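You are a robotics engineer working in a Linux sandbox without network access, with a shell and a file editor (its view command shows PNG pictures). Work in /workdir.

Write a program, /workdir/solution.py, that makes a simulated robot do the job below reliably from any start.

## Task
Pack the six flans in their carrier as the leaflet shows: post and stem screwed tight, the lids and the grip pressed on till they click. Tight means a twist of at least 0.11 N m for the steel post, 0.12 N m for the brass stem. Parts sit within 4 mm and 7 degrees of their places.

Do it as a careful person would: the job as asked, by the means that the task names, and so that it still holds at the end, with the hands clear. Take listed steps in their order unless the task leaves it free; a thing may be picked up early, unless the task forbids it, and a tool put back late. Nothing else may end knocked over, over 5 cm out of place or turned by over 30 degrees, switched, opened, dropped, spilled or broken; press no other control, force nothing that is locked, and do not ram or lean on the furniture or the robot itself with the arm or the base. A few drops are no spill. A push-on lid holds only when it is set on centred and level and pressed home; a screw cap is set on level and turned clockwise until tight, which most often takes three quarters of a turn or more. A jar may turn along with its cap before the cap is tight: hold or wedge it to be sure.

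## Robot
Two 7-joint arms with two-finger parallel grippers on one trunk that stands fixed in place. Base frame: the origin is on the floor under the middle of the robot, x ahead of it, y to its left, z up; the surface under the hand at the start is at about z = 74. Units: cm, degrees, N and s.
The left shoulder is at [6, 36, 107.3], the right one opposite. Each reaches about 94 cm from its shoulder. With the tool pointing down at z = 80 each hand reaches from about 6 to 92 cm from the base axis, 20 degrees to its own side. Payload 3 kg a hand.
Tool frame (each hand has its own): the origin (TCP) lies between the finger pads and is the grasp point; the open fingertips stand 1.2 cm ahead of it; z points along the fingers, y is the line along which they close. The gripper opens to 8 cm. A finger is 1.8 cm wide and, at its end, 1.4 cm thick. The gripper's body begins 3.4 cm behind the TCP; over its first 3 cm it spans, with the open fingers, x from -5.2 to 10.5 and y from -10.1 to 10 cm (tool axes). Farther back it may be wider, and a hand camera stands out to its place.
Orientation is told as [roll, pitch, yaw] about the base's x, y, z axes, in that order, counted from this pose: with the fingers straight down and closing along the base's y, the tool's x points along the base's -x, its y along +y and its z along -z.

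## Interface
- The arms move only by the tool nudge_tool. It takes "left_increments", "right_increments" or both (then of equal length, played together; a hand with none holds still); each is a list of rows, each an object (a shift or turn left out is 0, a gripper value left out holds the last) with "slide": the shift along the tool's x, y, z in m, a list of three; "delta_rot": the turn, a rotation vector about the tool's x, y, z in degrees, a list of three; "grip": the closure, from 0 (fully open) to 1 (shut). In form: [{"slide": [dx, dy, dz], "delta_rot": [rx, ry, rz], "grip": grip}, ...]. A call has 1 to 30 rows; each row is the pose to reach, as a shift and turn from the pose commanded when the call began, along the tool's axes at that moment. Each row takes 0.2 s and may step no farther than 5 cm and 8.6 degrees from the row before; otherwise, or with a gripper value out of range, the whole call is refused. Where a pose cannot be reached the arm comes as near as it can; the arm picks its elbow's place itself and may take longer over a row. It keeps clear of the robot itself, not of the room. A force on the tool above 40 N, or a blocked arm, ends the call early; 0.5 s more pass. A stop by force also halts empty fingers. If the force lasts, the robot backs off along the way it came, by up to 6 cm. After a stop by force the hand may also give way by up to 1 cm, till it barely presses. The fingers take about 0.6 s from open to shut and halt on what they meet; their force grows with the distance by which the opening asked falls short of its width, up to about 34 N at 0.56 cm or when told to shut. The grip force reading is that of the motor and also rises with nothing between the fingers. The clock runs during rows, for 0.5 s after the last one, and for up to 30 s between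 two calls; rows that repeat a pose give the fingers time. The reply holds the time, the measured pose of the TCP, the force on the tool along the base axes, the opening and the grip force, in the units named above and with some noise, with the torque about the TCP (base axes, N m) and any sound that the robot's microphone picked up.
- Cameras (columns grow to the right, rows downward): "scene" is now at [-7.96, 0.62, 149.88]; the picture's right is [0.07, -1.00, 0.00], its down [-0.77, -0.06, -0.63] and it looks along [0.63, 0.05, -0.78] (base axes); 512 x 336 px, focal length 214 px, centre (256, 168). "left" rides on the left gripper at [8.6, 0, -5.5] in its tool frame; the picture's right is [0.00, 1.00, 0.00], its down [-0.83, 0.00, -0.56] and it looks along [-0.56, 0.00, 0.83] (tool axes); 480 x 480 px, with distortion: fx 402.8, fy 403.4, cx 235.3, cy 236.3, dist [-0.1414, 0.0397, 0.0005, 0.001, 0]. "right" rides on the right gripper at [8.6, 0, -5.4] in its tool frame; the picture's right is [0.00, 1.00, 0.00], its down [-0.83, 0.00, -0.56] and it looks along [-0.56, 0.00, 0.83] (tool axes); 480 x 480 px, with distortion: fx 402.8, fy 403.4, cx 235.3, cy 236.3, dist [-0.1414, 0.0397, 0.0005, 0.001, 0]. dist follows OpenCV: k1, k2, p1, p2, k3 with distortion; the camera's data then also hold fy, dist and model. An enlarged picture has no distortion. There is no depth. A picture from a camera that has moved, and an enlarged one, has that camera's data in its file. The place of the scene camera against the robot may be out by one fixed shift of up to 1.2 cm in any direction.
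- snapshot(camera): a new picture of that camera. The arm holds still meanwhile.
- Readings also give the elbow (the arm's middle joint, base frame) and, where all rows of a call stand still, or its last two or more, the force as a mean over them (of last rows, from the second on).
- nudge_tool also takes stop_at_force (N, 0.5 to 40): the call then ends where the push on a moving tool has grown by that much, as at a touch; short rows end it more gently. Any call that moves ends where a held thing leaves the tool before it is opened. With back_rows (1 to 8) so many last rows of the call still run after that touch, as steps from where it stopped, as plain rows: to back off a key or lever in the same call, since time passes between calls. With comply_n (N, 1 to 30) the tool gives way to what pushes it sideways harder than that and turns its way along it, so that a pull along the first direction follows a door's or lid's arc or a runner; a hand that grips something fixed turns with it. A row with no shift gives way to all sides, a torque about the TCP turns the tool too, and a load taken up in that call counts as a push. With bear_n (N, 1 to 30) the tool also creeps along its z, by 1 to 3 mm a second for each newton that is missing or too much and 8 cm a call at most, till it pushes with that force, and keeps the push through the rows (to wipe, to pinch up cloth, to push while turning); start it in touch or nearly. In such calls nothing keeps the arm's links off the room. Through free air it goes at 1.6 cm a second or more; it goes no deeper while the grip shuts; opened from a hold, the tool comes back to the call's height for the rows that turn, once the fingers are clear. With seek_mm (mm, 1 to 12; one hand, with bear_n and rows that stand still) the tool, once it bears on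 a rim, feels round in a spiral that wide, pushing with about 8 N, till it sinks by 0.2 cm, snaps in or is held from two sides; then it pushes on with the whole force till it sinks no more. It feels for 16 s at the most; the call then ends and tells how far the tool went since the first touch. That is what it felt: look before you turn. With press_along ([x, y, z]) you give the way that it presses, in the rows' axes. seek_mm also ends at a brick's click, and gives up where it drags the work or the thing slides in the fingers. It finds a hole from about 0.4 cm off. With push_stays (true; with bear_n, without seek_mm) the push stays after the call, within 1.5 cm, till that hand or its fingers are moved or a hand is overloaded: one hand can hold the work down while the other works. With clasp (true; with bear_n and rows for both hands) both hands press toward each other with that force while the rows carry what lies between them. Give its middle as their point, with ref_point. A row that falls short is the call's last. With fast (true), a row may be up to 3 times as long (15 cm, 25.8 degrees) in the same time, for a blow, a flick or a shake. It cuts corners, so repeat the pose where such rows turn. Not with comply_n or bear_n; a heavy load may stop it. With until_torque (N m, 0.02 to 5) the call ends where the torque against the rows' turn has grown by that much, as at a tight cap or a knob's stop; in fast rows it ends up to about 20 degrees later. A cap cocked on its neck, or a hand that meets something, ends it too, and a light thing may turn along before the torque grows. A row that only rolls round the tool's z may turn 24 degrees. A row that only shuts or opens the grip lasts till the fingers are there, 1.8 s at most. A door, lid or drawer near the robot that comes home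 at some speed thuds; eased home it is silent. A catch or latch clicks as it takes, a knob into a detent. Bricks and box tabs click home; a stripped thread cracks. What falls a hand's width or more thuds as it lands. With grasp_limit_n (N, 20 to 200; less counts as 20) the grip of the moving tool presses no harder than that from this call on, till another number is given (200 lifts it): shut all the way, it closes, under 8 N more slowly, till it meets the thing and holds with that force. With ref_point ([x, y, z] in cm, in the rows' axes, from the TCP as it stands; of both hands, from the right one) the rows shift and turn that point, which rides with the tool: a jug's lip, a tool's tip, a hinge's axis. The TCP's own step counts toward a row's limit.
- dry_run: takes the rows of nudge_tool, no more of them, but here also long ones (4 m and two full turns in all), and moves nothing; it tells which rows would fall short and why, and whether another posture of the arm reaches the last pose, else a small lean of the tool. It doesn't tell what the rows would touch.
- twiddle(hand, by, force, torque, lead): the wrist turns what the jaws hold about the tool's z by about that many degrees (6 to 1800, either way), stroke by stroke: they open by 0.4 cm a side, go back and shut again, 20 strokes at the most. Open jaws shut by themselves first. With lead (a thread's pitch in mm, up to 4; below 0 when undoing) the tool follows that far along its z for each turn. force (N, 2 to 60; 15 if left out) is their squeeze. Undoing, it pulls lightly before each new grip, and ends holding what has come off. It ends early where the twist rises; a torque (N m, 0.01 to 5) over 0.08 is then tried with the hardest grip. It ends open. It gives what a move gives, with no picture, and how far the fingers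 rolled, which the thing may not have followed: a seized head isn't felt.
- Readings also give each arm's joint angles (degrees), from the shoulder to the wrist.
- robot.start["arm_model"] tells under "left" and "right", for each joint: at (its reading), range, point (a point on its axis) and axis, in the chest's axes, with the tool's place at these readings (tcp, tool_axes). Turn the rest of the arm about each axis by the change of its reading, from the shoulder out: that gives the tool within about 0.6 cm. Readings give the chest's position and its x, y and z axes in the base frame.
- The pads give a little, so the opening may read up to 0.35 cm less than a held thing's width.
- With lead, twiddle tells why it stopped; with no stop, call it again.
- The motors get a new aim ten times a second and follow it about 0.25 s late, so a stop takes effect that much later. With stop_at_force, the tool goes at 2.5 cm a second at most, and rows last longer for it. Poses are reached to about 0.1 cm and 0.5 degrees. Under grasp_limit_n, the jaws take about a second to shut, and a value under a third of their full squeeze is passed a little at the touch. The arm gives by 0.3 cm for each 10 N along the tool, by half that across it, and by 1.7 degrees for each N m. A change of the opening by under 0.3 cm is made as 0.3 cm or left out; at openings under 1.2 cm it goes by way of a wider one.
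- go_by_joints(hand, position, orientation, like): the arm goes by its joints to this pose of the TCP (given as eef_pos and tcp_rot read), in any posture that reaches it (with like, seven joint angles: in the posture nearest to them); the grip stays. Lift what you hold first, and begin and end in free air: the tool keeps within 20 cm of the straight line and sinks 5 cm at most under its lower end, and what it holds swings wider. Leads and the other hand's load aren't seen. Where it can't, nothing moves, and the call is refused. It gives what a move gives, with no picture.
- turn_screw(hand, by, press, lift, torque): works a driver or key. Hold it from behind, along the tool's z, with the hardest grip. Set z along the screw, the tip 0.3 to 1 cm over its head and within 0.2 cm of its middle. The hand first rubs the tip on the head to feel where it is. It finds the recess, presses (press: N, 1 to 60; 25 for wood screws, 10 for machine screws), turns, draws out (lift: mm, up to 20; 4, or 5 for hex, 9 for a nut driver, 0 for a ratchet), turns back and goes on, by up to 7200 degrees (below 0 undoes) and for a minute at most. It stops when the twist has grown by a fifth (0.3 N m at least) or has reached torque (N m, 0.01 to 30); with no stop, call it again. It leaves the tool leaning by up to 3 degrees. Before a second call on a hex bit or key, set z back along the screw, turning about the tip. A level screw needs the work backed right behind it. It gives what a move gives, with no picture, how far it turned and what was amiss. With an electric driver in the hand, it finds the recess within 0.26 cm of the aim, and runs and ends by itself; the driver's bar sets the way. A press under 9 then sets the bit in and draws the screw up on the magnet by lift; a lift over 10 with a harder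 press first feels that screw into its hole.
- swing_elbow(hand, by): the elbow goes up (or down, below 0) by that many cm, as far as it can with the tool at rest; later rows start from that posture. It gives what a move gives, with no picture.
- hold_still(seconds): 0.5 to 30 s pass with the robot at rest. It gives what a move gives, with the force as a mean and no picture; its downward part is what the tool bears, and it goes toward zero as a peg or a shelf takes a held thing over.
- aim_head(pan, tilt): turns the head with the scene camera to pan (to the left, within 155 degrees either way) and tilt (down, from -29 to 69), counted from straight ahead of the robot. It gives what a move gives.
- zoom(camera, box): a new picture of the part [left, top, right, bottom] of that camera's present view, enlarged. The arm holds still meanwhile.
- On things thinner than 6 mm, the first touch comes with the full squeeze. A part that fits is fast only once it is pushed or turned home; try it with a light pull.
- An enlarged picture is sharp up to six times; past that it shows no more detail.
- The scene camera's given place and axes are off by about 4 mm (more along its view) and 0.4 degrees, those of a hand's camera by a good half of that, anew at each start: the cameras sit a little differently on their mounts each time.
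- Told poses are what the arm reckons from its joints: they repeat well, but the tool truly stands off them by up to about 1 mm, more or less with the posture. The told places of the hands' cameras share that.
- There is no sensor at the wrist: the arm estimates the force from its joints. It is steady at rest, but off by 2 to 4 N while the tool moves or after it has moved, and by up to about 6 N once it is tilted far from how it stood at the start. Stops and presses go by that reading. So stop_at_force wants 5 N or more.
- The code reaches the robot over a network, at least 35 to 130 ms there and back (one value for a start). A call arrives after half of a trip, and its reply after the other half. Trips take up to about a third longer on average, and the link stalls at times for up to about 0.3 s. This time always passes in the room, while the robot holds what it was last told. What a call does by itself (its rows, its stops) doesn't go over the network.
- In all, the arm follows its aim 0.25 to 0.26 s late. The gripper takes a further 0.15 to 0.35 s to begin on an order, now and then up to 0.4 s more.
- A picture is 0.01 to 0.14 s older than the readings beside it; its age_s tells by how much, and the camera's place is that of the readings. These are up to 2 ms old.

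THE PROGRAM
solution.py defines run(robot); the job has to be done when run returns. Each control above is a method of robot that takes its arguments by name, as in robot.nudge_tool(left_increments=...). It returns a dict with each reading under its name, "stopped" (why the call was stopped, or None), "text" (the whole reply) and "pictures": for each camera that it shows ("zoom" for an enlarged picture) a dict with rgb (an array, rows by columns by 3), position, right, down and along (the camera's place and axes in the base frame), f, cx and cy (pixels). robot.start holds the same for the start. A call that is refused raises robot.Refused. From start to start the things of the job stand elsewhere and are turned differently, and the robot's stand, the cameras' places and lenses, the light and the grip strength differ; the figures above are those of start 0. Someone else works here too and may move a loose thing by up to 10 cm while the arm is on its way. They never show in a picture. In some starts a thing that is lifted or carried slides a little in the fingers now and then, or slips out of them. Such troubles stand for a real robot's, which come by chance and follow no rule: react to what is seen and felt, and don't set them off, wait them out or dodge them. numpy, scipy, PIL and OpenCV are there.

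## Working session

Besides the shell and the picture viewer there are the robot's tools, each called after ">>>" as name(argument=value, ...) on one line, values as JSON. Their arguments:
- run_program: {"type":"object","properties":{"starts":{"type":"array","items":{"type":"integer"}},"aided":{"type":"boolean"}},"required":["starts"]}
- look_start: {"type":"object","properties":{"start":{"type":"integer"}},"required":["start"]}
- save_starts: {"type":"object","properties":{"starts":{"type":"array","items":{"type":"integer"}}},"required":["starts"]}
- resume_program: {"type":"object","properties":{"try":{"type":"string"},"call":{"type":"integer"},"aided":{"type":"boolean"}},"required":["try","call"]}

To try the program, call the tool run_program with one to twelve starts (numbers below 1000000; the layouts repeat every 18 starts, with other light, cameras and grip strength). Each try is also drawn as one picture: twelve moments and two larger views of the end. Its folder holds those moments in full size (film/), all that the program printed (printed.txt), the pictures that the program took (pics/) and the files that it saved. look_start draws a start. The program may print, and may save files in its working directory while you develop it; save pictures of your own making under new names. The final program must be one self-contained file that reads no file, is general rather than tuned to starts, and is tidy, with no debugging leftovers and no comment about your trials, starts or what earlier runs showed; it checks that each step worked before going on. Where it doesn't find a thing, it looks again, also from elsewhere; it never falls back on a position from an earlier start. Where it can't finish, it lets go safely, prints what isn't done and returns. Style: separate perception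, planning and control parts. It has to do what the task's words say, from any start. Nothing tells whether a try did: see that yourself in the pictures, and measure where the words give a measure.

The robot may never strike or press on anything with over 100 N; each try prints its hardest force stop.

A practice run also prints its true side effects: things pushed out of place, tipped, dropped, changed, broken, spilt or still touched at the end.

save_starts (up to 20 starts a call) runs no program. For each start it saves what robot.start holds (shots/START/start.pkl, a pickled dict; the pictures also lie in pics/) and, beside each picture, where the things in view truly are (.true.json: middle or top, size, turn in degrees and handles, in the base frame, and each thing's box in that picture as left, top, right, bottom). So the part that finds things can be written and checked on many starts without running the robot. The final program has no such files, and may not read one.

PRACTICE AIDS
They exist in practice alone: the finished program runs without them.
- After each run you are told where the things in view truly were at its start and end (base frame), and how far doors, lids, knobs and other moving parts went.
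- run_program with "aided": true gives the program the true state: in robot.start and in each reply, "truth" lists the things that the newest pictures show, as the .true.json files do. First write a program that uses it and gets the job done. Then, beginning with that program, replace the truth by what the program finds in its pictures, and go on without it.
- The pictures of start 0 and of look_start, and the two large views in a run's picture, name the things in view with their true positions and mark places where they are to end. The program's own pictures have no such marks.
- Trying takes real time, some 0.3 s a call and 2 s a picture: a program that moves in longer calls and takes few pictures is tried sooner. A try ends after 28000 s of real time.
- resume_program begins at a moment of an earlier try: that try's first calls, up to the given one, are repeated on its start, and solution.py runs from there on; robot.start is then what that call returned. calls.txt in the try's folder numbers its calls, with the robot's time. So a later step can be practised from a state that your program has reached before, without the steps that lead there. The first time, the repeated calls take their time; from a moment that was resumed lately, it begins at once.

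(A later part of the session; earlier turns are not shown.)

```bash
cd /workdir && cat src/c_see.py
```

```text
# ---------------------------------------------------------------------------
# Perception: outlines in pictures
# ---------------------------------------------------------------------------

class View:
    """A picture with its camera. The correction is a shift and a turn in camera axes."""

    def __init__(self, picture, correction):
        self.picture = picture
        told = np.array([picture["right"], picture["down"], picture["along"]], float).T
        self.position = np.asarray(picture["position"], float) + told @ correction[:3]
        self.axes = told @ turn(correction[3:])
        self.focal = np.array([picture["f"], picture.get("fy", picture["f"])])
        self.centre = np.array([picture["cx"], picture["cy"]]) - 0.5
        self.distortion = picture.get("dist", np.zeros(5))
        self.size = np.array(np.shape(picture["rgb"])[1::-1])
        self.channels = {}

    def slopes(self, points):
        local = (np.asarray(points, float) - self.position) @ self.axes
        return np.clip(local[..., :2] / np.maximum(local[..., 2:], 0.5), -9, 9)

    def project(self, points):
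        x, y = np.moveaxis(self.slopes(points), -1, 0)
        k1, k2, p1, p2, k3 = self.distortion
        rr = x * x + y * y
        gain = 1 + rr * (k1 + rr * (k2 + rr * k3))
        bent = np.stack([x * gain + 2 * p1 * x * y + p2 * (rr + 2 * x * x),
                         y * gain + 2 * p2 * x * y + p1 * (rr + 2 * y * y)], axis=-1)
        return bent * self.focal + self.centre

    def pixel_size(self, point):
        return max(5.0, float((point - self.position) @ self.axes[:, 2])) / self.focal[0]

    def shows(self, pixels):
        return np.all((pixels > 2) & (pixels < self.size - 3), axis=-1)

    @cached_property
    def log_colour(self):
        """Logarithms of the colours: their differences hardly depend on the light."""
        rgb = np.asarray(self.picture["rgb"], np.float32)
        return np.log(cv2.GaussianBlur(rgb, (0, 0), 0.7) + 12)

    def channel(self, colour, blur=0.0):
        key = (colour, round(blur, 1))
        if key not in self.channels:
            image = self.log_colour @ np.array(colour, np.float32)
            self.channels[key] = cv2.GaussianBlur(image, (0, 0), blur) if blur else image
        return self.channels[key]


@dataclass
class Fit:
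    """Shapes laid on a picture, with the outline points that edges bear out."""
    pose: Pose
    support: np.ndarray     # for each shape, the share of its outline that is borne out
    points: np.ndarray
    edges: np.ndarray
    normals: np.ndarray


def sample(image, pixels):
    """The values of a one-channel image at (column, row) places."""
    return ndimage.map_coordinates(image, [pixels[..., 1], pixels[..., 0]], order=1, mode="nearest")


def outline(view, shape, pose, count):
    """Evenly spread points of a shape's outline, and their outward normals in the picture."""
    flat = view.slopes(pose.apply(shape.points))
    hull = cv2.convexHull((1000 * flat).astype(np.float32), returnPoints=False)[:, 0]
    loop = np.append(hull, hull[0])
    way = np.append(0, np.cumsum(np.linalg.norm(np.diff(flat[loop], axis=0), axis=1)))

    def along(offset):
        stations = (np.arange(count) + offset) / count * way[-1]
        return np.stack([np.interp(stations, way, c) for c in shape.points[loop].T], axis=1)

    tangents = view.project(pose.apply(along(0.8))) - view.project(pose.apply(along(0.2)))
    normals = tangents[:, ::-1] * [1, -1]
    return along(0.5), normals / (np.linalg.norm(normals, axis=1, keepdims=True) + 1e-9)


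def match(view, shapes, pose, shifts, slack):
    """For each shift of the pose, how well the outlines lie on edges, give or take slack (cm)."""
    width = max(1.5, 0.8 * slack / view.pixel_size(pose.origin))
    scores = []
    for shape in shapes:
        image = view.channel(shape.colour, 0.5 * width)
        points, normals = outline(view, shape, pose, 36)
        pixels = view.project(pose.apply(points) + shifts[..., None, :])
        drop = sample(image, pixels - width * normals) - sample(image, pixels + width * normals)
        scores.append(np.mean(np.tanh(drop / shape.contrast) * view.shows(pixels), axis=-1))
    return np.mean(scores, axis=0)


def scan(view, shapes, pose, reach, step):
    """The (score, pose) pairs within reach in x and y at which the outlines match, best first."""
    xs, ys = (np.arange(-int(r / step), int(r / step) + 1) * step for r in np.broadcast_to(reach, 2))
    shifts = lattice(xs, ys, [0]).reshape(len(ys), len(xs), 3)
    scores = match(view, shapes, pose, shifts, step)
    peaks = (scores == ndimage.maximum_filter(scores, size=5)) & (scores > 0.12)
    order = np.argsort(-scores[peaks])[:40]
    return [(score, pose.shifted(shift)) for score, shift in zip(scores[peaks][order], shifts[peaks][order])]


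def nearest_edges(view, shape, pose, reach):
    """Outline points, their normals, the best edge within reach pixels of each, and its strength."""
    points, normals = outline(view, shape, pose, 120)
    pixels = view.project(pose.apply(points))
    offsets = np.arange(-2 * int(reach + 4), 2 * int(reach + 4) + 1) / 2
    lines = pixels[:, None] + offsets[:, None] * normals[:, None]
    across = normals[:, None, ::-1] * [1, -1]
    image = view.channel(shape.colour)
    profiles = np.mean([sample(image, lines + side * across) for side in (-1, 0, 1)], axis=0)
    drops = -8 * ndimage.gaussian_filter1d(profiles, 1.5, axis=1, order=1) / shape.contrast
    crest = (drops >= ndimage.maximum_filter1d(drops, 3, axis=1)) & (np.abs(offsets) <= reach)
    merit = np.maximum(drops, 0) * crest * view.shows(lines)
    best = np.clip(np.argmax(merit * np.exp(-(offsets / reach) ** 2), axis=1), 1, len(offsets) - 2)
    rows = np.arange(len(pixels))
    before, top, after = (drops[rows, best + k] for k in (-1, 0, 1))
    fine = np.clip((after - before) / (4 * top - 2 * before - 2 * after + 1e-9), -1, 1) / 2
    return points, normals, pixels + (offsets[best] + fine)[:, None] * normals, merit[rows, best]


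def refine(view, shapes, place, play, reach):
    """Fits outlines to the picture's edges, starting up to reach (cm) off.

    place(values) gives the pose for the free values; play tells how far each of
    them may be expected to lie from zero. Blur may swell each outline a little.
    """
    free = len(play)
    play = np.append(play, np.full(len(shapes), 0.5))
    values = np.zeros(len(play))
    pixel = view.pixel_size(place(values[:free]).origin)
    for span in np.geomspace(max(3.0, reach / pixel), 3.0, 5):
        pose = place(values[:free])
        found = [nearest_edges(view, shape, pose, span) for shape in shapes]
        points, normals, edges, strength = (np.array(item) for item in zip(*found))

        def misses(trial):
            pixels = view.project(place(trial[:free]).apply(points))
            return (np.sum((edges - pixels) * normals, axis=-1) - trial[free:, None]).ravel()

        slope = (misses(values) - [misses(values + 0.01 * unit) for unit in np.eye(len(play))]) / 0.01
        for _ in range(4):
            miss = misses(values)
            weighted = slope * np.tanh(strength.ravel()) ** 2 / (1 + (2.5 * miss / span) ** 2) ** 2
            values = values + np.linalg.solve(weighted @ slope.T + np.diag(4 / play ** 2),
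                                              weighted @ miss - 4 * values / play ** 2)
    good = (np.abs(misses(values)).reshape(strength.shape) < max(1.5, 0.08 / pixel)) & (strength > 0.5)
    return Fit(place(values[:free]), good.mean(axis=1), points[good], edges[good], normals[good])


def refine_standing(view, shapes, pose, reach, rise=0.001, tilt=0.01, yaw=0.01):
    """Fits shapes that stand on something; rise, tilt and yaw tell how free these are."""
    def place(values):
        return Pose(pose.origin + values[:3], turn(values[3:]) @ pose.axes)
    return refine(view, shapes, place, [2.0, 2.0, rise, tilt, tilt, yaw], reach)


def best_of(fits, least):
    """The fit with the most support, if it has at least that much."""
    best = max(fits, key=lambda fit: fit.support.mean(), default=None)
    return best if best and best.support.mean() >= least else None


# ---------------------------------------------------------------------------
# Perception: the things of the job
# ---------------------------------------------------------------------------

def has_colour_of(view, part, pose):
    rim = view.project(pose.apply(outline(view, part.shape, pose, 24)[0]))
    inside = rim.mean(axis=0) + np.multiply.outer([0.2, 0.45, 0.7], rim - rim.mean(axis=0))
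    tests = (((1, -1, 0), part.redness), ((0, 1, -1), part.yellowness))
    return all(low < np.median(sample(view.channel(colour), inside)) < high for colour, (low, high) in tests)


def sightings(view, world, part, around, reach):
    """(quality, pose) for each such part that stands within reach of a pose."""
    step = 0.4 if np.max(reach) > 8 else 0.2
    found = []
    for score, pose in scan(view, [part.shape], around, reach, step):
        middle = pose.origin + part.height / 2 * UP
        if score > 0.45 and has_colour_of(view, part, pose) and world.in_plain_sight(view.position, middle):
            fit = refine_standing(view, [part.shape], pose, 1.25 * step)
            if score + fit.support[0] > (1.0 if part in (TIER, STEM) else 1.25):
                found.append((score + fit.support[0], fit.pose))
    return found


def distinct(found, part):
    """The poses of these sightings, clearest first, without those that overlap a clearer one."""
    kept = []
    for _, pose in sorted(found, key=lambda sighting: -sighting[0]):
        if all(apart(pose.origin, other.origin) > 1.5 * part.solids[0][0] for other in kept):
            kept.append(pose)
    return kept


def find_parts(view, world, part, around, reach):
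    return distinct(sightings(view, world, part, around, reach), part)


def find_leaflet(view):
    guesses = [guess for yaw in range(-24, 25, 3)
               for guess in scan(view, [LEAFLET], Pose.upright((82, 0), TABLE, yaw), (16, 26), 0.5)[:3]]
    guesses.sort(key=lambda guess: -guess[0])
    fit = best_of([refine_standing(view, [LEAFLET], pose, 1.0, yaw=10) for _, pose in guesses[:12]], 0.3)
    return fit and fit.pose


def find_base(view, world, around, reach):
    """The empty base: the red disc with a steel washer, not a red hub, in its middle."""
    for disc in find_parts(view, world, TIER, around.at_height(TABLE + FEET), reach):
        washer = view.project(disc.apply(turned((0.3, 0.8), (0.7, 0.8), sides=12)))
        if np.median(sample(view.channel((1, -1, 0)), washer)) < 0.7:
            return disc.at_height(TABLE)
    return None


def find_holder(view, stem):
    """The holder, from the brass stem in its socket. Its x axis points from the post to the stem."""
    shapes, guesses = [HOLDER, STEM.shape.at(SOCKET)], []
    for yaw in range(0, 360, 4):
        pose = Pose.upright(stem.origin, TABLE, yaw).shifted(-SOCKET[0] * heading(yaw))
        guesses += scan(view, shapes, pose, 0.3, 0.15)[:1]
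    guesses.sort(key=lambda guess: -guess[0])
    fit = best_of([refine_standing(view, shapes, pose, 0.3, yaw=10) for _, pose in guesses[:4]], 0.4)
    return fit.pose if fit and fit.support[0] > 0.45 else None


def deck_shapes(world):
    """What shows of the carrier from above: a disc, and a ring, mould or lid at each place."""
    floor = 0.0 if world.tier else FEET
    shapes = [DISC.at(floor * UP)]
    for ring in RING_PLACES:
        stack = [slot for slot in world.packed
                 if slot.on_tier == bool(world.tier) and apart(slot.offset, ring) < 1]
        if stack:
            shapes.append(stack[-1].part.shape.at(stack[-1].offset))
        else:
            shapes += [shape.at(ring + (floor + 0.4) * UP) for shape in RING]
    return shapes


def find_deck(view, world, rise=0.001):
    """The pose of the carrier's open level: near its last one, or else moved and turned."""
    shapes = deck_shapes(world)
    last = Pose.upright(world.deck.origin, world.deck.z, world.deck.yaw)

    def fitted(pose):
        return refine_standing(view, shapes, pose, 0.5, rise, yaw=5, tilt=2.0 if world.tier else 0.01)

    fits = [fitted(last)]
    if not best_of(fits, 0.45):
        for _, disc in scan(view, shapes[:1], last, 12.0, 0.3)[:2]:
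            turns = [Pose.upright(disc.origin, disc.z, last.yaw + by) for by in range(-60, 61, 3)]
            fits.append(fitted(max(turns, key=lambda pose: match(view, shapes[1:], pose, np.zeros(3), 0.2))))
    fit = best_of(fits, 0.3)
    return fit and fit.pose.at_height(last.z)


def calibrate(pictures, base):
    """A hand camera's correction, from pictures of the base taken from several sides."""
    disc = DISC.at(FEET * UP)
    correction = np.zeros(6)
    for _ in range(3):
        views = [View(picture, correction) for picture in pictures]
        fits = [refine_standing(view, [disc], base, 0.9, rise=0.5) for view in views]

        def misses(values):
            foot = [values[6], values[7], TABLE]
            along = [np.sum((fit.edges - View(picture, values[:6]).project(fit.points + foot)) * fit.normals, axis=1)
                     for picture, fit in zip(pictures, fits)]
            return np.concatenate([np.concatenate(along) - values[8], 12 * values[:6], 6 * values[8:]])

        solved = least_squares(misses, np.r_[correction, base.origin[:2], 0.0]).x
        correction, base = solved[:6], Pose.upright(solved[6:8], TABLE)
    if min(fit.support[0] for fit in fits) < 0.35 or max(apart(f.pose.origin, base.origin) for f in fits) > 0.15:
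        raise Mishap("the pictures of the base don't agree")
    return correction
```

```bash
cd /workdir && cat src/d_plan.py src/e_ctrl.py
```

```text
# ---------------------------------------------------------------------------
# Planning
# ---------------------------------------------------------------------------
# A hand's frame lies at the TCP with z up through the wrist, y along the
# closing of the fingers and the camera on its -x side.

SIDES = {"left": 1, "right": -1}
WRIST = 20.7
WRIST_OFFSET = 8.8
WRIST_REACH = (23.5, 71.0)
WRIST_TURN = 140.0
STANDOFF = 7.0
ROOM = 3.0
LEANS = (0, 4, 8, 13, 19, 26)


@dataclass
class Load:
    """A thing in the fingers, and its pose in the hand's frame."""
    thing: Thing
    hold: Pose


def shoulder(side):
    return np.array([6.0, 36.0 * SIDES[side], 107.3])


def rest_pose(side):
    return Pose.upright((45.0, 52.0 * SIDES[side]), 103.0)


def middle_yaw(side, place):
    """The hand's yaw over a place when its last joint is in the middle of its range."""
    return bearing(place - shoulder(side)) - 45 * SIDES[side]


def hand_pose(place, yaw, pitch=0.0):
    return Pose(np.array(place, float), turn(yaw * UP) @ turn([0, pitch, 0]))


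def stance(side, pose):
    """A hand pose as x, y, z, yaw, pitch, the yaw counted the way that the wrist can turn."""
    middle = middle_yaw(side, pose.origin)
    pitch = -np.degrees(np.arcsin(pose.axes[2, 0]))
    return np.r_[pose.origin, middle + wrap(pose.yaw - middle), pitch]


def straight_path(side, start, goal, pace):
    """Hand poses from start to goal, at most pace (cm) and 8 degrees apart."""
    first, last = stance(side, start), stance(side, goal)
    change = last - first
    count = int(np.ceil(max(np.linalg.norm(change[:3]) / pace, np.linalg.norm(change[3:]) / 7.5, 1)))
    return [hand_pose(s[:3], s[3], s[4]) for s in np.linspace(first, last, count + 1)[1:]]


def overreach(side, pose):
    """By how much the wrist would be too far from the shoulder, or too near."""
    axis = pose.axes[:, 2]
    arm = pose.origin + WRIST * axis - shoulder(side)
    length = np.hypot(np.linalg.norm(np.cross(arm, axis)) - WRIST_OFFSET, arm @ axis)
    return max(WRIST_REACH[0] - length, length - WRIST_REACH[1], 0.0)


def wrist_turn(side, pose):
    return abs(wrap(pose.yaw - middle_yaw(side, pose.origin)))


def hand_points(opening, load=None):
    """Points on the fingers, the gripper, its camera, the wrist and the load."""
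    fingers = [lattice([-0.9, 0, 0.9], np.outer([-1, 1], opening / 2 + np.array(spread)).ravel(), [z])
               for z, spread in ((-1.2, (0, 1.4)), (0.9, (0, 1.4)), (2.1, (1.2, 2.7)), (3.3, (2.5, 4.2)))]
    body = lattice([-2.7, 0, 2.7], np.linspace(-10.2, 10.2, 11), [3.4, 8.0])
    box = lattice([5.2], [-3, 0, 3], [4.5, 8.0])
    camera = lattice([-5.0, -8.0, -11.7], [-1.5, 1.5], [4.7, 9.0])
    points = fingers + [body, box, camera, turned((4.8, 12.0), (5.0, 20.0), sides=12)]
    if load:
        radius = load.thing.part.solids[0][0]
        points.append(load.hold.apply(turned((radius, 0.0), (radius / 2, 0.0), sides=16)))
    return np.vstack(points)


def crowding(obstacles, points, poses):
    """A cost that grows as the points, at any of these poses, come near the obstacles."""
    gaps = obstacles.gaps(np.vstack([pose.apply(points) for pose in poses]))
    return float(sum(weight * np.sum(np.maximum(wanted - gaps, 0) ** 2)
                     for wanted, weight in ((ROOM, 1), (1.2, 25), (0.2, 1000))))


def backed_off(pose, distance):
    return pose.shifted(distance * pose.axes[:, 2])


def standoff(part):
    """How far from its grasp the hand sees the whole part."""
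    return STANDOFF + (4.0 if part is TIER else 0.0)


def grasp_poses(thing, lean):
    """(cost, hand pose) for the grasps that a thing offers to a hand that leans so far."""
    part = thing.part
    if lean and part in SCREWED:
        return []
    heights = {part.grasp + 0.8 * np.sin(np.radians(lean)): 0.0}
    if part is MOULD:
        heights[part.height + 0.3] = 6.0
    yaws = thing.pose.yaw + np.arange(0, 360, 60 if part in SCREWED else 30 if part is TIER else 10)
    return [(cost + 0.4 * lean, hand_pose(thing.pose.origin + height * UP, yaw, pitch))
            for height, cost in heights.items() for yaw in yaws for pitch in {-lean, lean}]


def best_grasp(world, thing, side):
    """The cost and the pose of that hand's best way to take a thing."""
    obstacles, points = world.obstacles(without=thing), hand_points(thing.part.opening)
    across = max(0.0, -SIDES[side] * thing.pose.origin[1])
    best = (np.inf, None)
    for lean in LEANS if across < 32 else ():
        for cost, pose in grasp_poses(thing, lean):
            cost += 0.2 * across + (wrist_turn(side, pose) / 100) ** 2
            way = [backed_off(pose, share * standoff(thing.part)) for share in (0.0, 0.5, 1.0)]
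            if cost < best[0] and wrist_turn(side, pose) < WRIST_TURN and not any(overreach(side, p) for p in way):
                cost += crowding(obstacles, points, way)
                if cost < best[0]:
                    best = (cost, pose)
        if best[0] < 0.4 * lean + 0.2 * across + 2:
            break
    return best


def grasp_cost(world, thing):
    return min(best_grasp(world, thing, side)[0] for side in SIDES)


def will_be_shut_in(world, thing, count):
    """Whether a thing gets much harder to take once so many parts are packed."""
    later = replace(world, packed=SLOTS[:count], tier=world.base.shifted(TIER_SLOT.offset))
    return grasp_cost(later, thing) > grasp_cost(world, thing) + 6


def free_spot(world, side, near):
    """A place on the table with room around it, easy to reach and not far from here."""
    obstacles = world.obstacles()

    def cost(place):
        room = obstacles.gaps(place[None] - 10 * UP)[:-1].min()
        strain = overreach(side, Pose(place + 3 * UP)) + overreach(side, Pose(place + [6, 0, 12]))
        return 6 * max(0.0, 8 - room) + 4 * max(0.0, 23 - apart(place, world.base.origin)) + 50 * strain + apart(place, near)

    return min(lattice(np.arange(36, 69, 2), SIDES[side] * np.arange(-10, 51, 2), [TABLE]), key=cost)


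def choose_grasp(world, things, busy_side):
    """Which of these things to take, with which hand and in which pose.

    Easy ones go first, and so do those that the growing carrier would shut in.
    """
    options = [(cost + 2 * (side != busy_side) - max(0.0, 22 - apart(thing.pose.origin, world.base.origin)),
                thing, side, pose)
               for thing in things for side in SIDES for cost, pose in [best_grasp(world, thing, side)]]
    best = min(options, key=lambda option: option[0], default=None)
    if not best or best[0] > 200:
        raise Mishap(f"no hand can get at the {things[0].part.name}")
    return best[1:]


def choose_placing(world, side, hand, load, home, opening):
    """The yaw, counted from that of home, at which the load is best set down there."""
    obstacles, points = world.obstacles(), hand_points(opening)

    def cost(yaw):
        pose = placing_pose(load, home, yaw)
        swing = abs(stance(side, pose)[3] - stance(side, hand)[3])
        strain = overreach(side, pose) + max(0.0, wrist_turn(side, pose) - WRIST_TURN)
        return crowding(obstacles, points, [pose]) + 100 * strain + swing / 90

    return min(range(0, 360, 120 if load.thing.part is TIER else 10), key=cost)


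def placing_pose(load, home, yaw):
    return home @ Pose(np.zeros(3), turn(yaw * UP)) @ load.hold.inverse()


def clear_height(obstacles, points, pose):
    """The pose, raised as far as it takes to leave room under the points."""
    for _ in range(30):
        if obstacles.clearance(pose.apply(points)) >= ROOM:
            break
        pose = pose.shifted(0.5 * UP)
    return pose


def choose_route(obstacles, points, side, start, goal):
    """Corners of a way up, across and down: as low as there is room, and bent if need be."""
    middle = (stance(side, start) + stance(side, goal)) / 2
    best = (np.inf, None)
    for rise in np.arange(0.0, 25.0, 1.0):
        z = max(start.z, goal.z) + rise
        for bend in (0.0, -10.0, 10.0, -22.0):
            effort = 0.25 * rise + 0.15 * abs(bend)
            if effort >= best[0]:
                continue
            detour = [hand_pose([middle[0] + bend, middle[1], z], *middle[3:])] if bend else []
            corners = [start.at_height(z), *detour, goal.at_height(z)]
            way = corners[:1] + [pose for a, b in zip(corners, corners[1:]) for pose in straight_path(side, a, b, 2.5)]
            cost = effort + 3 * crowding(obstacles, points, way) + 20 * max(overreach(side, p) for p in way)
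            if cost < best[0]:
                best = (cost, corners + [goal])
    return best[1]


# ---------------------------------------------------------------------------
# Control
# ---------------------------------------------------------------------------

TO_TOOL = np.array([-1.0, 1.0, -1.0])   # from the hand's frame to the robot's tool frame
THREAD_PITCH_MM = 1.25
TIGHT = 0.22
PRESSES = (12, 17, 22, 26, 30)


class Cameras:
    """Takes pictures, each with the correction found for its camera."""

    def __init__(self, robot):
        self.robot = robot
        self.corrections = {name: np.zeros(6) for name in ("scene", *SIDES)}

    def look(self, camera):
        return View(self.robot.snapshot(camera=camera)["pictures"][camera], self.corrections[camera])

    def enlarge(self, wide, points):
        """An enlarged scene picture of the part of the wide one that shows these points."""
        pixels = np.clip(wide.project(points), 0, wide.size)
        box = [int(value) for value in (*pixels.min(axis=0), *pixels.max(axis=0))]
        return View(self.robot.zoom(camera="scene", box=box)["pictures"]["zoom"], self.corrections["scene"])


class Arm:
    """One arm with its gripper. Both arms share the newest readings."""

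    def __init__(self, robot, side, readings):
        self.robot, self.side, self.readings = robot, side, readings
        self.load = None

    @property
    def pose(self):
        axes = Rotation.from_euler("xyz", self.readings[f"{self.side}_tcp_rot"], degrees=True).as_matrix()
        return Pose(np.array(self.readings[f"{self.side}_eef_pos"], float), axes)

    @property
    def opening(self):
        return self.readings[f"{self.side}_gripper_width"]

    @property
    def points(self):
        return hand_points(self.opening, self.load)

    def grips(self, part):
        return abs(self.opening - part.width) < 0.25 + 0.12 * part.width

    def send(self, rows, **options):
        reply = self.robot.nudge_tool(**{f"{self.side}_increments": rows}, **options)
        self.readings.update(reply)
        if self.load and not self.grips(self.load.thing.part):
            name, self.load = self.load.thing.part.name, None
            raise Mishap(f"the {name} slipped out of the fingers")
        return reply

    def move(self, goal, pace, **options):
        """Moves straight toward a pose. Returns why it was stopped, or None."""
        for _ in range(4):
            back = self.pose.inverse()
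            steps = [back @ pose for pose in straight_path(self.side, self.pose, goal, pace)]
            rows = [{"slide": (TO_TOOL * step.origin / 100).tolist(),
                     "delta_rot": (TO_TOOL * Rotation.from_matrix(step.axes).as_rotvec(degrees=True)).tolist()}
                    for step in steps[:30]]
            stopped = self.send(rows, **options)["stopped"]
            if stopped or len(steps) <= 30:
                break
        return stopped

    def miss(self, goal):
        """How far the fingers, or a point 7 cm from them, are from where the goal has them."""
        marks = np.vstack([np.zeros(3), 7 * np.eye(3)])
        return float(np.linalg.norm(self.pose.apply(marks) - goal.apply(marks), axis=1).max())

    def reach(self, goal, pace=4.0, within=0.5):
        """Goes to a pose through free air."""
        for _ in range(3):
            if self.miss(goal) > within:
                stopped = self.move(goal, pace)
                if stopped:
                    raise Mishap(f"the {self.side} arm was stopped: {stopped}")
        if self.miss(goal) > within + 0.5:
            raise Mishap(f"the {self.side} arm fell short of its aim")

    def feel_toward(self, goal, pace, force=5.0):
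        """Moves slowly toward a pose. Returns whether it met something on the way."""
        return bool(self.move(goal, pace, stop_at_force=force))

    def open(self, opening):
        self.load = None
        if abs(self.opening - opening) > 0.25:
            self.send([{"grip": float(np.clip(1 - opening / 8, 0, 1))}])

    def close_on(self, thing):
        self.send([{"grip": 1.0}], grasp_limit_n=thing.part.squeeze)
        if not self.grips(thing.part):
            raise Mishap(f"the fingers missed the {thing.part.name}")
        hold = self.pose.inverse() @ thing.pose
        self.load = Load(thing, Pose(hold.origin * [1, 0, 1], hold.axes))

    def press(self, force, **options):
        """Pushes straight down. Returns whether something clicked."""
        down = (TO_TOOL * (-UP @ self.pose.axes)).tolist()
        if self.pose.tilt > 3:
            options["press_along"] = down
        return heard_click(self.send([{}] * 6, bear_n=force, **options))

    def screw_down(self):
        """Turns the load clockwise and lets go of it. Returns whether it came tight."""
        self.load = None
        for _ in range(3):
            reply = self.robot.twiddle(hand=self.side, by=1800, force=20, torque=TIGHT, lead=THREAD_PITCH_MM)
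            self.readings.update(reply)
            if reply["stopped"]:
                return "torque asked" in reply["stopped"]
        return False


def heard_click(reply):
    sounds = [line for line in reply["text"].splitlines() if "heard" in line]
    return any(word in line for line in sounds for word in ("snap", "click"))
```

```bash
cd /workdir && cat src/f_job.py; cat dev/log.py; cat dev/tl.py; cat dev/ed.py
```

```text
# ---------------------------------------------------------------------------
# The job
# ---------------------------------------------------------------------------

QUARTERS = [Pose.upright((x, y), TABLE) for x in (41, 79) for y in (32, -32)]
QUARTER_REACH = (21, 34)


class Job:
    def __init__(self, robot):
        self.robot = robot
        self.cameras = Cameras(robot)
        readings = dict(robot.start)
        self.arms = {side: Arm(robot, side, readings) for side in SIDES}
        self.arm = self.arms["right"]
        self.world = World()

    # -- getting about

    def travel(self, goal, within=0.5):
        arm = self.arm
        route = choose_route(self.world.obstacles(), arm.points, arm.side, arm.pose, goal)
        for corner in route:
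            arm.reach(corner, 3.0 if arm.load else 4.0)
        arm.reach(goal, within=within)

    def use(self, side):
        """Hands the work to that arm; the other one goes to rest."""
        if side != self.arm.side:
            self.travel(rest_pose(self.arm.side))
            self.arm = self.arms[side]

    # -- looking

    def survey_fixtures(self):
        world, wide = self.world, self.cameras.look("scene")
        world.leaflet = find_leaflet(self.cameras.enlarge(wide, lattice([68, 104], [-45, 45], [TABLE, 102])))
        view = self.cameras.enlarge(wide, lattice([32, 100], [-42, 42], [TABLE]))
        world.base = find_base(view, world, Pose.upright((62, 0), TABLE), (30, 45))

    def survey_parts(self):
        world, wide = self.world, self.cameras.look("scene")
        views = [self.cameras.enlarge(wide, quarter.apply(lattice([-24, 24], [-38, 38], [0, 6]))) for quarter in QUARTERS]
        wanted = [slot.part for slot in SLOTS if slot not in world.packed]
        world.loose = []
        for part in (TIER, MOULD, LID, GRIP, STEM):
            if part not in wanted:
                continue
            poses = distinct([seen for view, quarter in zip(views, QUARTERS)
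                     for seen in sightings(view, world, part, quarter.shifted(SOCKET[2] * UP * (part is STEM)), QUARTER_REACH)], part)
            poses = [pose for pose in poses
                     if all(apart(pose.origin, t.pose.origin) > t.part.solids[0][0] + part.solids[0][0] - 0.5 for t in world.loose)]
            print(part.name, len(poses), wanted.count(part))
            if part is STEM:
                for pose in poses:
                    view = min(zip(views, QUARTERS), key=lambda item: apart(item[1].origin, pose.origin))[0]
                    holder = find_holder(view, pose)
                    if holder:
                        self.set_holder(holder)
                        break
            else:
                world.loose += [Thing(part, pose) for pose in poses[:wanted.count(part)]]

    def set_holder(self, holder):
        world = self.world
        world.holder = holder
        for part, socket in ((STEM, SOCKET), (POST, SOCKET * [-1, 1, 1])):
            if all(slot.part is not part for slot in world.packed):
                things = [thing for thing in world.loose if thing.part is part]
                if things:
                    things[0].pose = holder @ Pose(socket)
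                else:
                    world.loose.append(Thing(part, holder @ Pose(socket)))

    def calibrate_hand(self, side):
        self.use(side)
        world, pictures = self.world, []
        middle = middle_yaw(side, world.base.origin)
        for swing in (110, 0, -110):
            for _ in range(3):
                self.travel(hand_pose(world.base.origin + 14 * UP, middle + SIDES[side] * swing))
                view = self.cameras.look(side)
                deck = find_deck(view, world, rise=0.5)
                if not deck:
                    raise Mishap("the base isn't in view")
                world.base = deck
                if apart(deck.origin, self.arm.pose.origin) < 2.5:
                    break
            pictures.append(view.picture)
        self.cameras.corrections[side] = calibrate(pictures, Pose.upright(world.base.origin, TABLE))
        world.base = find_deck(View(view.picture, self.cameras.corrections[side]), world)

    def sight_deck(self, height, axes=None):
        """Looks down on the carrier and notes where it stands. Returns the view."""
        world, arm = self.world, self.arm
        for _ in range(3):
            over = Pose(world.deck.origin + height * UP, arm.pose.axes if axes is None else axes)
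            over = hand_pose(over.origin, *stance(arm.side, over)[3:])
            self.travel(clear_height(world.obstacles(), arm.points, over))
            view = self.cameras.look(arm.side)
            deck = find_deck(view, world)
            if not deck:
                height += 5
                continue
            moved = apart(deck.origin, world.deck.origin)
            if world.tier:
                world.tier = deck
                world.base = Pose.upright(deck.origin, TABLE, world.base.yaw)
            else:
                world.base = deck
            if moved < 2:
                return view
        raise Mishap("the carrier isn't in view")

    # -- the steps

    def pick(self, part):
        world = self.world
        things = [thing for thing in world.loose if thing.part is part]
        if not things:
            raise Mishap(f"no {part.name} is in sight")
        for _ in range(4):
            thing, side, grasp = choose_grasp(world, things, self.arm.side)
            things = [thing]
            self.use(side)
            arm = self.arm
            arm.open(part.opening)
            if part in SCREWED:
                self.travel(hand_pose(world.holder.apply([0, -1.5, 14.0]), world.holder.yaw + 90))
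            else:
                self.travel(backed_off(grasp, standoff(part)))
            view = self.cameras.look(side)
            before = thing.pose
            self.sight_thing(view, thing)
            turned_by = wrap(thing.pose.yaw - before.yaw)
            if apart(before.origin, thing.pose.origin) < 1.2 and abs(turned_by) < 6:
                break
        else:
            raise Mishap(f"the {part.name} doesn't stay put")
        grasp = Pose(grasp.origin + thing.pose.origin - before.origin, turn(turned_by * UP) @ grasp.axes)
        if part in SCREWED:
            self.travel(backed_off(grasp, standoff(part)))
        arm.reach(backed_off(grasp, part.height - part.grasp + 2.0), pace=2.5, within=0.15)
        if arm.feel_toward(grasp, 0.5, force=6.0) and arm.miss(grasp) > 0.3:
            raise Mishap(f"the fingers met something on their way to the {part.name}")
        arm.close_on(thing)
        world.loose.remove(thing)
        arm.reach(grasp.shifted(2.5 * UP), pace=1.0)

    def sight_thing(self, view, thing):
        world, part = self.world, thing.part
        if part in (POST, STEM):
            stems = find_parts(view, world, STEM, world.holder @ Pose(SOCKET), 4.0)
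            holder = stems and find_holder(view, stems[0])
            if not holder:
                raise Mishap("the holder isn't where it was")
            self.set_holder(holder)
            return
        poses = find_parts(view, world, part, thing.pose, 4.0)
        if not poses:
            raise Mishap(f"the {part.name} isn't where it was")
        thing.pose = poses[0]
        if part is TIER:
            deck = find_deck(view, World(base=thing.pose.shifted(-FEET * UP)))
            if not deck:
                raise Mishap("the tier's rings don't show")
            thing.pose = deck.shifted(FEET * UP)

    def seat(self, slot):
        world, arm, part = self.world, self.arm, slot.part
        release = min(part.opening, part.width + 1.3)
        yaw = choose_placing(world, arm.side, arm.pose, arm.load, world.home(slot), release)
        if part is not TIER:
            self.sight_deck(13.0, placing_pose(arm.load, world.home(slot), yaw).axes)
        goal = placing_pose(arm.load, world.home(slot), yaw)
        goal = hand_pose(goal.origin, *stance(arm.side, goal)[3:])
        self.travel(goal.shifted((part.entry + 0.7) * UP), within=0.13)
        self.cameras.look(arm.side)
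        arm.feel_toward(goal.shifted(-0.6 * UP), 0.25)
        clicked = heard_click(arm.readings)
        gap = arm.pose.z - goal.z
        print(part.name, 'gap', round(gap, 2))
        if gap > {MOULD: 0.6, LID: 0.45, POST: 0.85, STEM: 0.8, TIER: 0.5, GRIP: 0.9}[part]:
            clicked |= arm.press(9, seek_mm=4)
            print(' after seek', round(arm.pose.z - goal.z, 2))
        if part in (LID, GRIP):
            clicked = clicked or any(arm.press(force, comply_n=2) for force in PRESSES)
            print(' clicked', clicked, round(arm.pose.z - goal.z, 2))
        if part in (POST, STEM):
            print(' tight', arm.screw_down(), round(arm.pose.z - goal.z, 2))
        arm.open(release)
        world.packed.append(slot)
        if part is TIER:
            world.tier = world.home(slot)
        here = stance(arm.side, arm.pose)
        arm.reach(hand_pose([here[0], here[1], world.home(slot).z + part.height + 2.5], *here[3:]), pace=2.0)

    def verify(self, slot):
        world, arm = self.world, self.arm
        middle = middle_yaw(arm.side, world.deck.origin)
        yaw = middle + np.clip(wrap(arm.pose.yaw - middle), -120, 120)
        view = self.sight_deck(17.0, turn(yaw * UP))
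        home = world.home(slot)
        fit = refine_standing(view, [slot.part.shape], home, 0.5)
        print(' verify', fit.support.round(2), (fit.pose.origin - home.origin)[:2].round(2), 'deck', world.deck.origin.round(2), round(world.deck.yaw, 1), round(world.deck.tilt, 1))

    def set_down(self, home):
        world, arm, thing = self.world, self.arm, self.arm.load.thing
        yaw = choose_placing(world, arm.side, arm.pose, arm.load, home, thing.part.opening)
        goal = placing_pose(arm.load, home, yaw)
        goal = hand_pose(goal.origin, *stance(arm.side, goal)[3:])
        self.travel(goal.shifted(2.2 * UP), within=0.15)
        arm.feel_toward(goal.shifted(-0.15 * UP), 0.3)
        arm.open(thing.part.opening)
        world.loose.append(Thing(thing.part, home @ Pose.upright((0, 0), 0, yaw)))
        arm.reach(backed_off(goal, thing.part.height - thing.part.grasp + 2.5), pace=2.0)

    def keep_grip_free(self, count):
        world = self.world
        for thing in [thing for thing in world.loose if thing.part is GRIP]:
            if will_be_shut_in(world, thing, count):
                print('Staging the grip')
                self.pick(GRIP)
                self.set_down(Pose(free_spot(world, self.arm.side, self.arm.pose.origin)))

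    def recover(self):
        arm = self.arm
        if arm.load:
            raise RuntimeError('holding')
        arm.open(max(arm.opening, 4.0) if arm.opening < 0.8 else min(8.0, arm.opening + 1.0))
        here = stance(arm.side, arm.pose)
        arm.move(hand_pose(here[:3] + 5 * UP, *here[3:]), 2.0)
        self.travel(rest_pose(arm.side))
        self.survey_parts()

    def prepare(self):
        for side, arm in self.arms.items():
            arm.reach(rest_pose(side))
        self.robot.aim_head(pan=0, tilt=48)
        self.survey_fixtures()
        self.survey_parts()
        world = self.world
        seen = world.base.origin
        for side in SIDES:
            self.calibrate_hand(side)
        shift = world.base.origin - seen
        print('scene shift', shift.round(2), self.cameras.corrections)
        self.cameras.corrections["scene"][:3] = shift @ self.cameras.look("scene").axes
        world.leaflet, world.holder = world.leaflet.shifted(shift), world.holder.shifted(shift)
        for thing in world.loose:
            thing.pose = thing.pose.shifted(shift)

    def run(self):
        self.prepare()
        for slot in SLOTS:
            for attempt in range(3):
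                try:
                    if slot is SLOTS[0] or slot is TIER_SLOT:
                        self.keep_grip_free(7 if slot is SLOTS[0] else 15)
                    self.pick(slot.part)
                    self.seat(slot)
                    self.verify(slot)
                    break
                except Mishap as mishap:
                    print("MISHAP", mishap)
                    self.recover()
                    if slot in self.world.packed:
                        break
            else:
                print("Not done")
                return


def run(robot):
    Job(robot).run()


# ---- development wrapper
import builtins, traceback, pickle as _pk, time as _time
_run = run
class _Spy:
    def __init__(s, robot):
        s._r = robot; s.start = robot.start; s.Refused = robot.Refused; s.n = 0; s.f = open('trace.txt', 'w'); s.log = []
        s.T = robot.start.get('truth'); s.read = dict(robot.start); s.t = 0; s.rel = None; s.H = list(s.T or [])
    def __getattr__(s, name):
        fn = getattr(s._r, name)
        def call(**kw):
            r = fn(**kw); s.n += 1; s.read.update(r)
            side = kw.get('hand') or ('left' if 'left_increments' in kw else 'right' if 'right_increments' in kw else None)
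            rows = kw.get(f'{side}_increments')
            opts = {k: (np.round(v, 2).tolist() if isinstance(v, list) else v) for k, v in kw.items() if 'increments' not in k and k != 'hand'}
            line = f"{s.n} t{s.read['time']} {name.replace('nudge_tool','n')} {opts or ''}"
            if side:
                g = lambda k: s.read[f'{side}_{k}']
                line += f" {side[0].upper()} {len(rows) if rows else ''}{'g' if rows and 'grip' in rows[0] else ''} p{g('eef_pos')} r{g('tcp_rot')} F{g('wrist_force')} w{g('gripper_width')}"
                extra = [l[:170] for l in r['text'].split('\n') if l.strip() and not l.startswith(('time', 'left_', 'right_', 'chest', 'head ', 'left joints', 'right joints'))]
                if extra: line += ' | ' + ' | '.join(extra)
            T = r.get('truth'); ev = ''
            if T and s.T:
                held = None
                if side and s.read[f'{side}_grasp_force'] > 8:
                    H = Pose(np.array(g('eef_pos')), Rotation.from_euler('xyz', g('tcp_rot'), degrees=True).as_matrix())
                    t = min(T, key=lambda t: np.linalg.norm(H.apply([0, 0, -1.3]) - t['centre']))
                    rel = H.inverse().apply(t['centre'])
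                    if np.linalg.norm(rel) < 4.5:
                        held = t; line += f" HELD {t['name'].split()[-1]} {rel.round(2)} tilt{t['tilt']}"
                        now = np.r_[rel, abs(t['tilt'] - H.tilt) / 10]
                        if s.rel is not None and np.abs(now - s.rel).max() > 0.22: ev += f" SLID {t['name']} {s.rel.round(2)} -> {now.round(2)}"
                        s.rel = now
                if side and held is None: s.rel = None
                for t in T:
                    same = [np.linalg.norm(np.subtract(t['centre'], o['centre'])) for o in s.H if o['name'] == t['name']]
                    if not same or min(same) > 0.05: s.H.append(t)
                    if t is not held and same and 0.7 < min(same) < 12 and (side or 0) and 'lid' not in t['name'] or t is not held and same and 0.7 < min(same) < 12 and side: ev += f" MOVED {t['name']} by>={min(same):.1f} to {t['centre']} yaw{t['yaw']} tilt{t['tilt']}"
                s.T = T
            s.f.write(line + ev + '\n'); s.f.flush()
            if ev: builtins.print(f"[{s.n} t{s.read['time']}]" + ev)
            if r.get('pictures'):
                job = _jobs[-1]
                s.log.append(dict(n=s.n, name=name, camera=kw.get('camera'), truth=T, pic=list(r['pictures'].values())[0], cor={k: v.copy() for k, v in job.cameras.corrections.items()},
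                    read={k: v for k, v in s.read.items() if k.startswith(('left_', 'right_'))}, stack=[f.name for f in traceback.extract_stack()[-7:-1]],
                    packed=[SLOTS.index(x) for x in job.world.packed], poses={k: (getattr(job.world, k).origin, getattr(job.world, k).axes) for k in ('leaflet', 'holder', 'base', 'tier') if getattr(job.world, k)},
                    loose=[(t.part.name, t.pose.origin, t.pose.axes) for t in job.world.loose],
                    load=job.arm.load and (job.arm.load.thing.part.name, job.arm.load.hold.origin, job.arm.load.hold.axes), side=job.arm.side))
            return r
        return call
_jobs = []
_init = Job.__init__
def _init2(self, robot): _jobs.append(self); _init(self, robot)
Job.__init__ = _init2
def run(robot):
    global print
    np.set_printoptions(suppress=True, precision=2, linewidth=200)
    spy = _Spy(robot)
    def print(*a):
        text = ' '.join(map(str, a)); spy.f.write('## ' + text + '\n'); spy.f.flush()
        if text[:1].isupper(): builtins.print(f'[{spy.n}]', text)
    try: _run(spy)
    except Exception: builtins.print(traceback.format_exc()[-900:])
    builtins.print('packed', len(_jobs[-1].world.packed), 'cpu', round(_time.process_time()))
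    _pk.dump(spy.log, open('log.pkl', 'wb')); _pk.dump(spy.T, open('end.pkl', 'wb'))
import sys,glob,pickle,time; sys.path.insert(0,'/workdir/dev')
import sol
from sol import *
import vis
np.set_printoptions(suppress=True,precision=2,linewidth=200)
PARTS={p.name:p for p in (MOULD,LID,POST,TIER,STEM,GRIP)}
def log(run): return pickle.load(open(f'/workdir/runs/{run}/log.pkl','rb'))
def view(e): return View(e['pic'],e['cor'][e['camera']])
def world(e): return World(**{k:Pose(*v) for k,v in e['poses'].items()},loose=[Thing(PARTS[n],Pose(o,a)) for n,o,a in e['loose']],packed=[SLOTS[i] for i in e['packed']])
def hand(e,side=None):
    side=side or e['side']; r=e['read']; return Pose(np.array(r[side+'_eef_pos']),Rotation.from_euler('xyz',r[side+'_tcp_rot'],degrees=True).as_matrix())
def draw(v,items=(),text='',k=1):
    im=cv2.resize(np.array(v.picture['rgb']),None,fx=k,fy=k,interpolation=cv2.INTER_CUBIC)
    for shape,pose in items:
        for q in (v.project(pose.apply(outline(v,shape,pose,50)[0]))+.5)*k: cv2.circle(im,(int(q[0]),int(q[1])),1,(0,255,0),-1)
    cv2.putText(im,str(text),(3,14),0,0.5,(255,255,0)); return im
def sub(p,*pairs):
    p='/workdir/'+p; s=open(p).read()
    for a,b in pairs:
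        assert s.count(a)==1,(p,a,s.count(a))
        s=s.replace(a,b)
    open(p,'w').write(s)
def between(p,a,b,new):
    p='/workdir/'+p; s=open(p).read(); i=s.index(a); j=s.index(b,i+1) if b else len(s)
    open(p,'w').write(s[:i]+new+s[j:])
```

```bash
cd /workdir && ls runs/ && ls runs/013_start22 && for s in 22 24 25; do echo == $s; grep '##' runs/013_start$s/trace.txt | grep -A100 'upper tier gap' | cut -c1-120; done
```

```text
002_start0
003_start0
004_start0
005_start0
006_start0
007_start0
008_start0
009_start0
010_start1
010_start15
010_start5
011_start20
011_start21
011_start22
011_start24
011_start25
011_start26
011_start27
011_start28
011_start29
011_start30
011_start31
011_start32
012_start20
012_start21
012_start22
013_start21
013_start22
013_start23
013_start24
013_start25
013_start26
013_start27
013_start28
013_start29
013_start30
calls.txt
end.pkl
film
film.png
log.pkl
pics
printed.txt
solution.py
trace.txt
== 22
## upper tier gap 0.03
##  verify [0.69] [ 0.07 -0.09] deck [63.36 -4.64 82.4 ] 9.8 0.5
## flan mould gap -0.11
##  verify [0.63] [ 0.2  -0.01] deck [63.31 -4.78 82.4 ] 8.8 3.1
## flan mould gap -0.14
##  verify [1.] [0.07 0.32] deck [63.36 -4.89 82.4 ] 8.3 4.3
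## flan mould gap -0.21
##  verify [0.82] [0.01 0.03] deck [63.34 -4.77 82.4 ] 8.5 0.3
## lid gap 0.03
##  clicked True -0.45
##  verify [1.] [-0.04 -0.03] deck [63.37 -4.71 82.4 ] 6.6 0.3
## lid gap 0.08
##  clicked True -0.37
##  verify [0.72] [-0.03  0.03] deck [63.41 -4.78 82.4 ] 7.1 1.0
## lid gap 0.14
##  clicked True -0.34
##  verify [1.] [0.18 0.06] deck [63.45 -4.66 82.4 ] 9.7 1.2
## brass stem gap 0.96
##  after seek 0.57
##  tight True 0.34
##  verify [0.5] [-0.03  0.09] deck [63.38 -4.71 82.4 ] 9.2 0.7
## wooden grip gap 0.81
##  clicked True -0.01
##  verify [0.62] [ 0.11 -0.1 ] deck [63.44 -4.7  82.4 ] 9.2 1.0
== 24
## upper tier gap 0.04
##  verify [0.75] [ 0.05 -0.08] deck [59.97 -9.99 82.4 ] 8.5 0.5
## flan mould gap -0.37
##  verify [0.57] [ 0.12 -0.02] deck [ 59.83 -10.1   82.4 ] 9.4 3.3
## flan mould gap -0.29
##  verify [1.] [0.1  0.23] deck [ 60.04 -10.19  82.4 ] 8.3 3.4
## flan mould gap -0.27
##  verify [0.93] [-0.03 -0.  ] deck [ 59.99 -10.02  82.4 ] 9.2 0.3
## lid gap 0.07
##  clicked True -0.28
##  verify [1.] [-0.07 -0.05] deck [ 59.93 -10.04  82.4 ] 7.4 0.7
## lid gap 0.12
##  clicked True -0.27
##  verify [0.72] [-0.  0.] deck [ 59.96 -10.2   82.4 ] 7.6 0.1
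## lid gap 0.16
##  clicked True -0.33
##  verify [1.] [0.03 0.15] deck [59.97 -9.99 82.4 ] 9.5 0.9
## brass stem gap 0.51
##  tight True 0.06
##  verify [0.5] [0.06 0.11] deck [ 59.92 -10.03  82.4 ] 9.3 1.1
## wooden grip gap 0.18
##  clicked True 0.02
##  verify [0.61] [-0.01  0.11] deck [ 59.97 -10.    82.4 ] 9.6 1.1
== 25
## upper tier gap 0.06
##  verify [0.68] [ 0.03 -0.05] deck [60.7   0.72 82.4 ] 7.0 0.4
## flan mould gap -0.22
##  verify [0.61] [ 0.16 -0.06] deck [60.7   0.75 82.4 ] 7.3 3.3
## flan mould gap -0.31
##  verify [0.74] [0.04 0.33] deck [60.68  0.79 82.4 ] 8.2 3.8
## flan mould gap -0.21
##  verify [0.85] [0.03 0.03] deck [60.77  0.69 82.4 ] 8.0 0.3
## lid gap 0.16
##  clicked True -0.17
##  verify [1.] [-0.07 -0.03] deck [60.74  0.8  82.4 ] 8.7 0.6
## lid gap 0.01
##  clicked True -0.26
##  verify [0.72] [-0. -0.] deck [60.87  0.55 82.4 ] 9.2 0.4
## lid gap 0.19
##  clicked True -0.26
##  verify [1.] [-0.01  0.  ] deck [60.72  0.7  82.4 ] 10.6 0.7
## brass stem gap 0.52
##  tight True 0.2
##  verify [0.58] [0.09 0.07] deck [60.69  0.71 82.4 ] 10.3 1.2
## wooden grip gap 0.11
##  clicked True 0.0
##  verify [0.78] [0.11 0.  ] deck [60.76  0.72 82.4 ] 10.0 0.6
```

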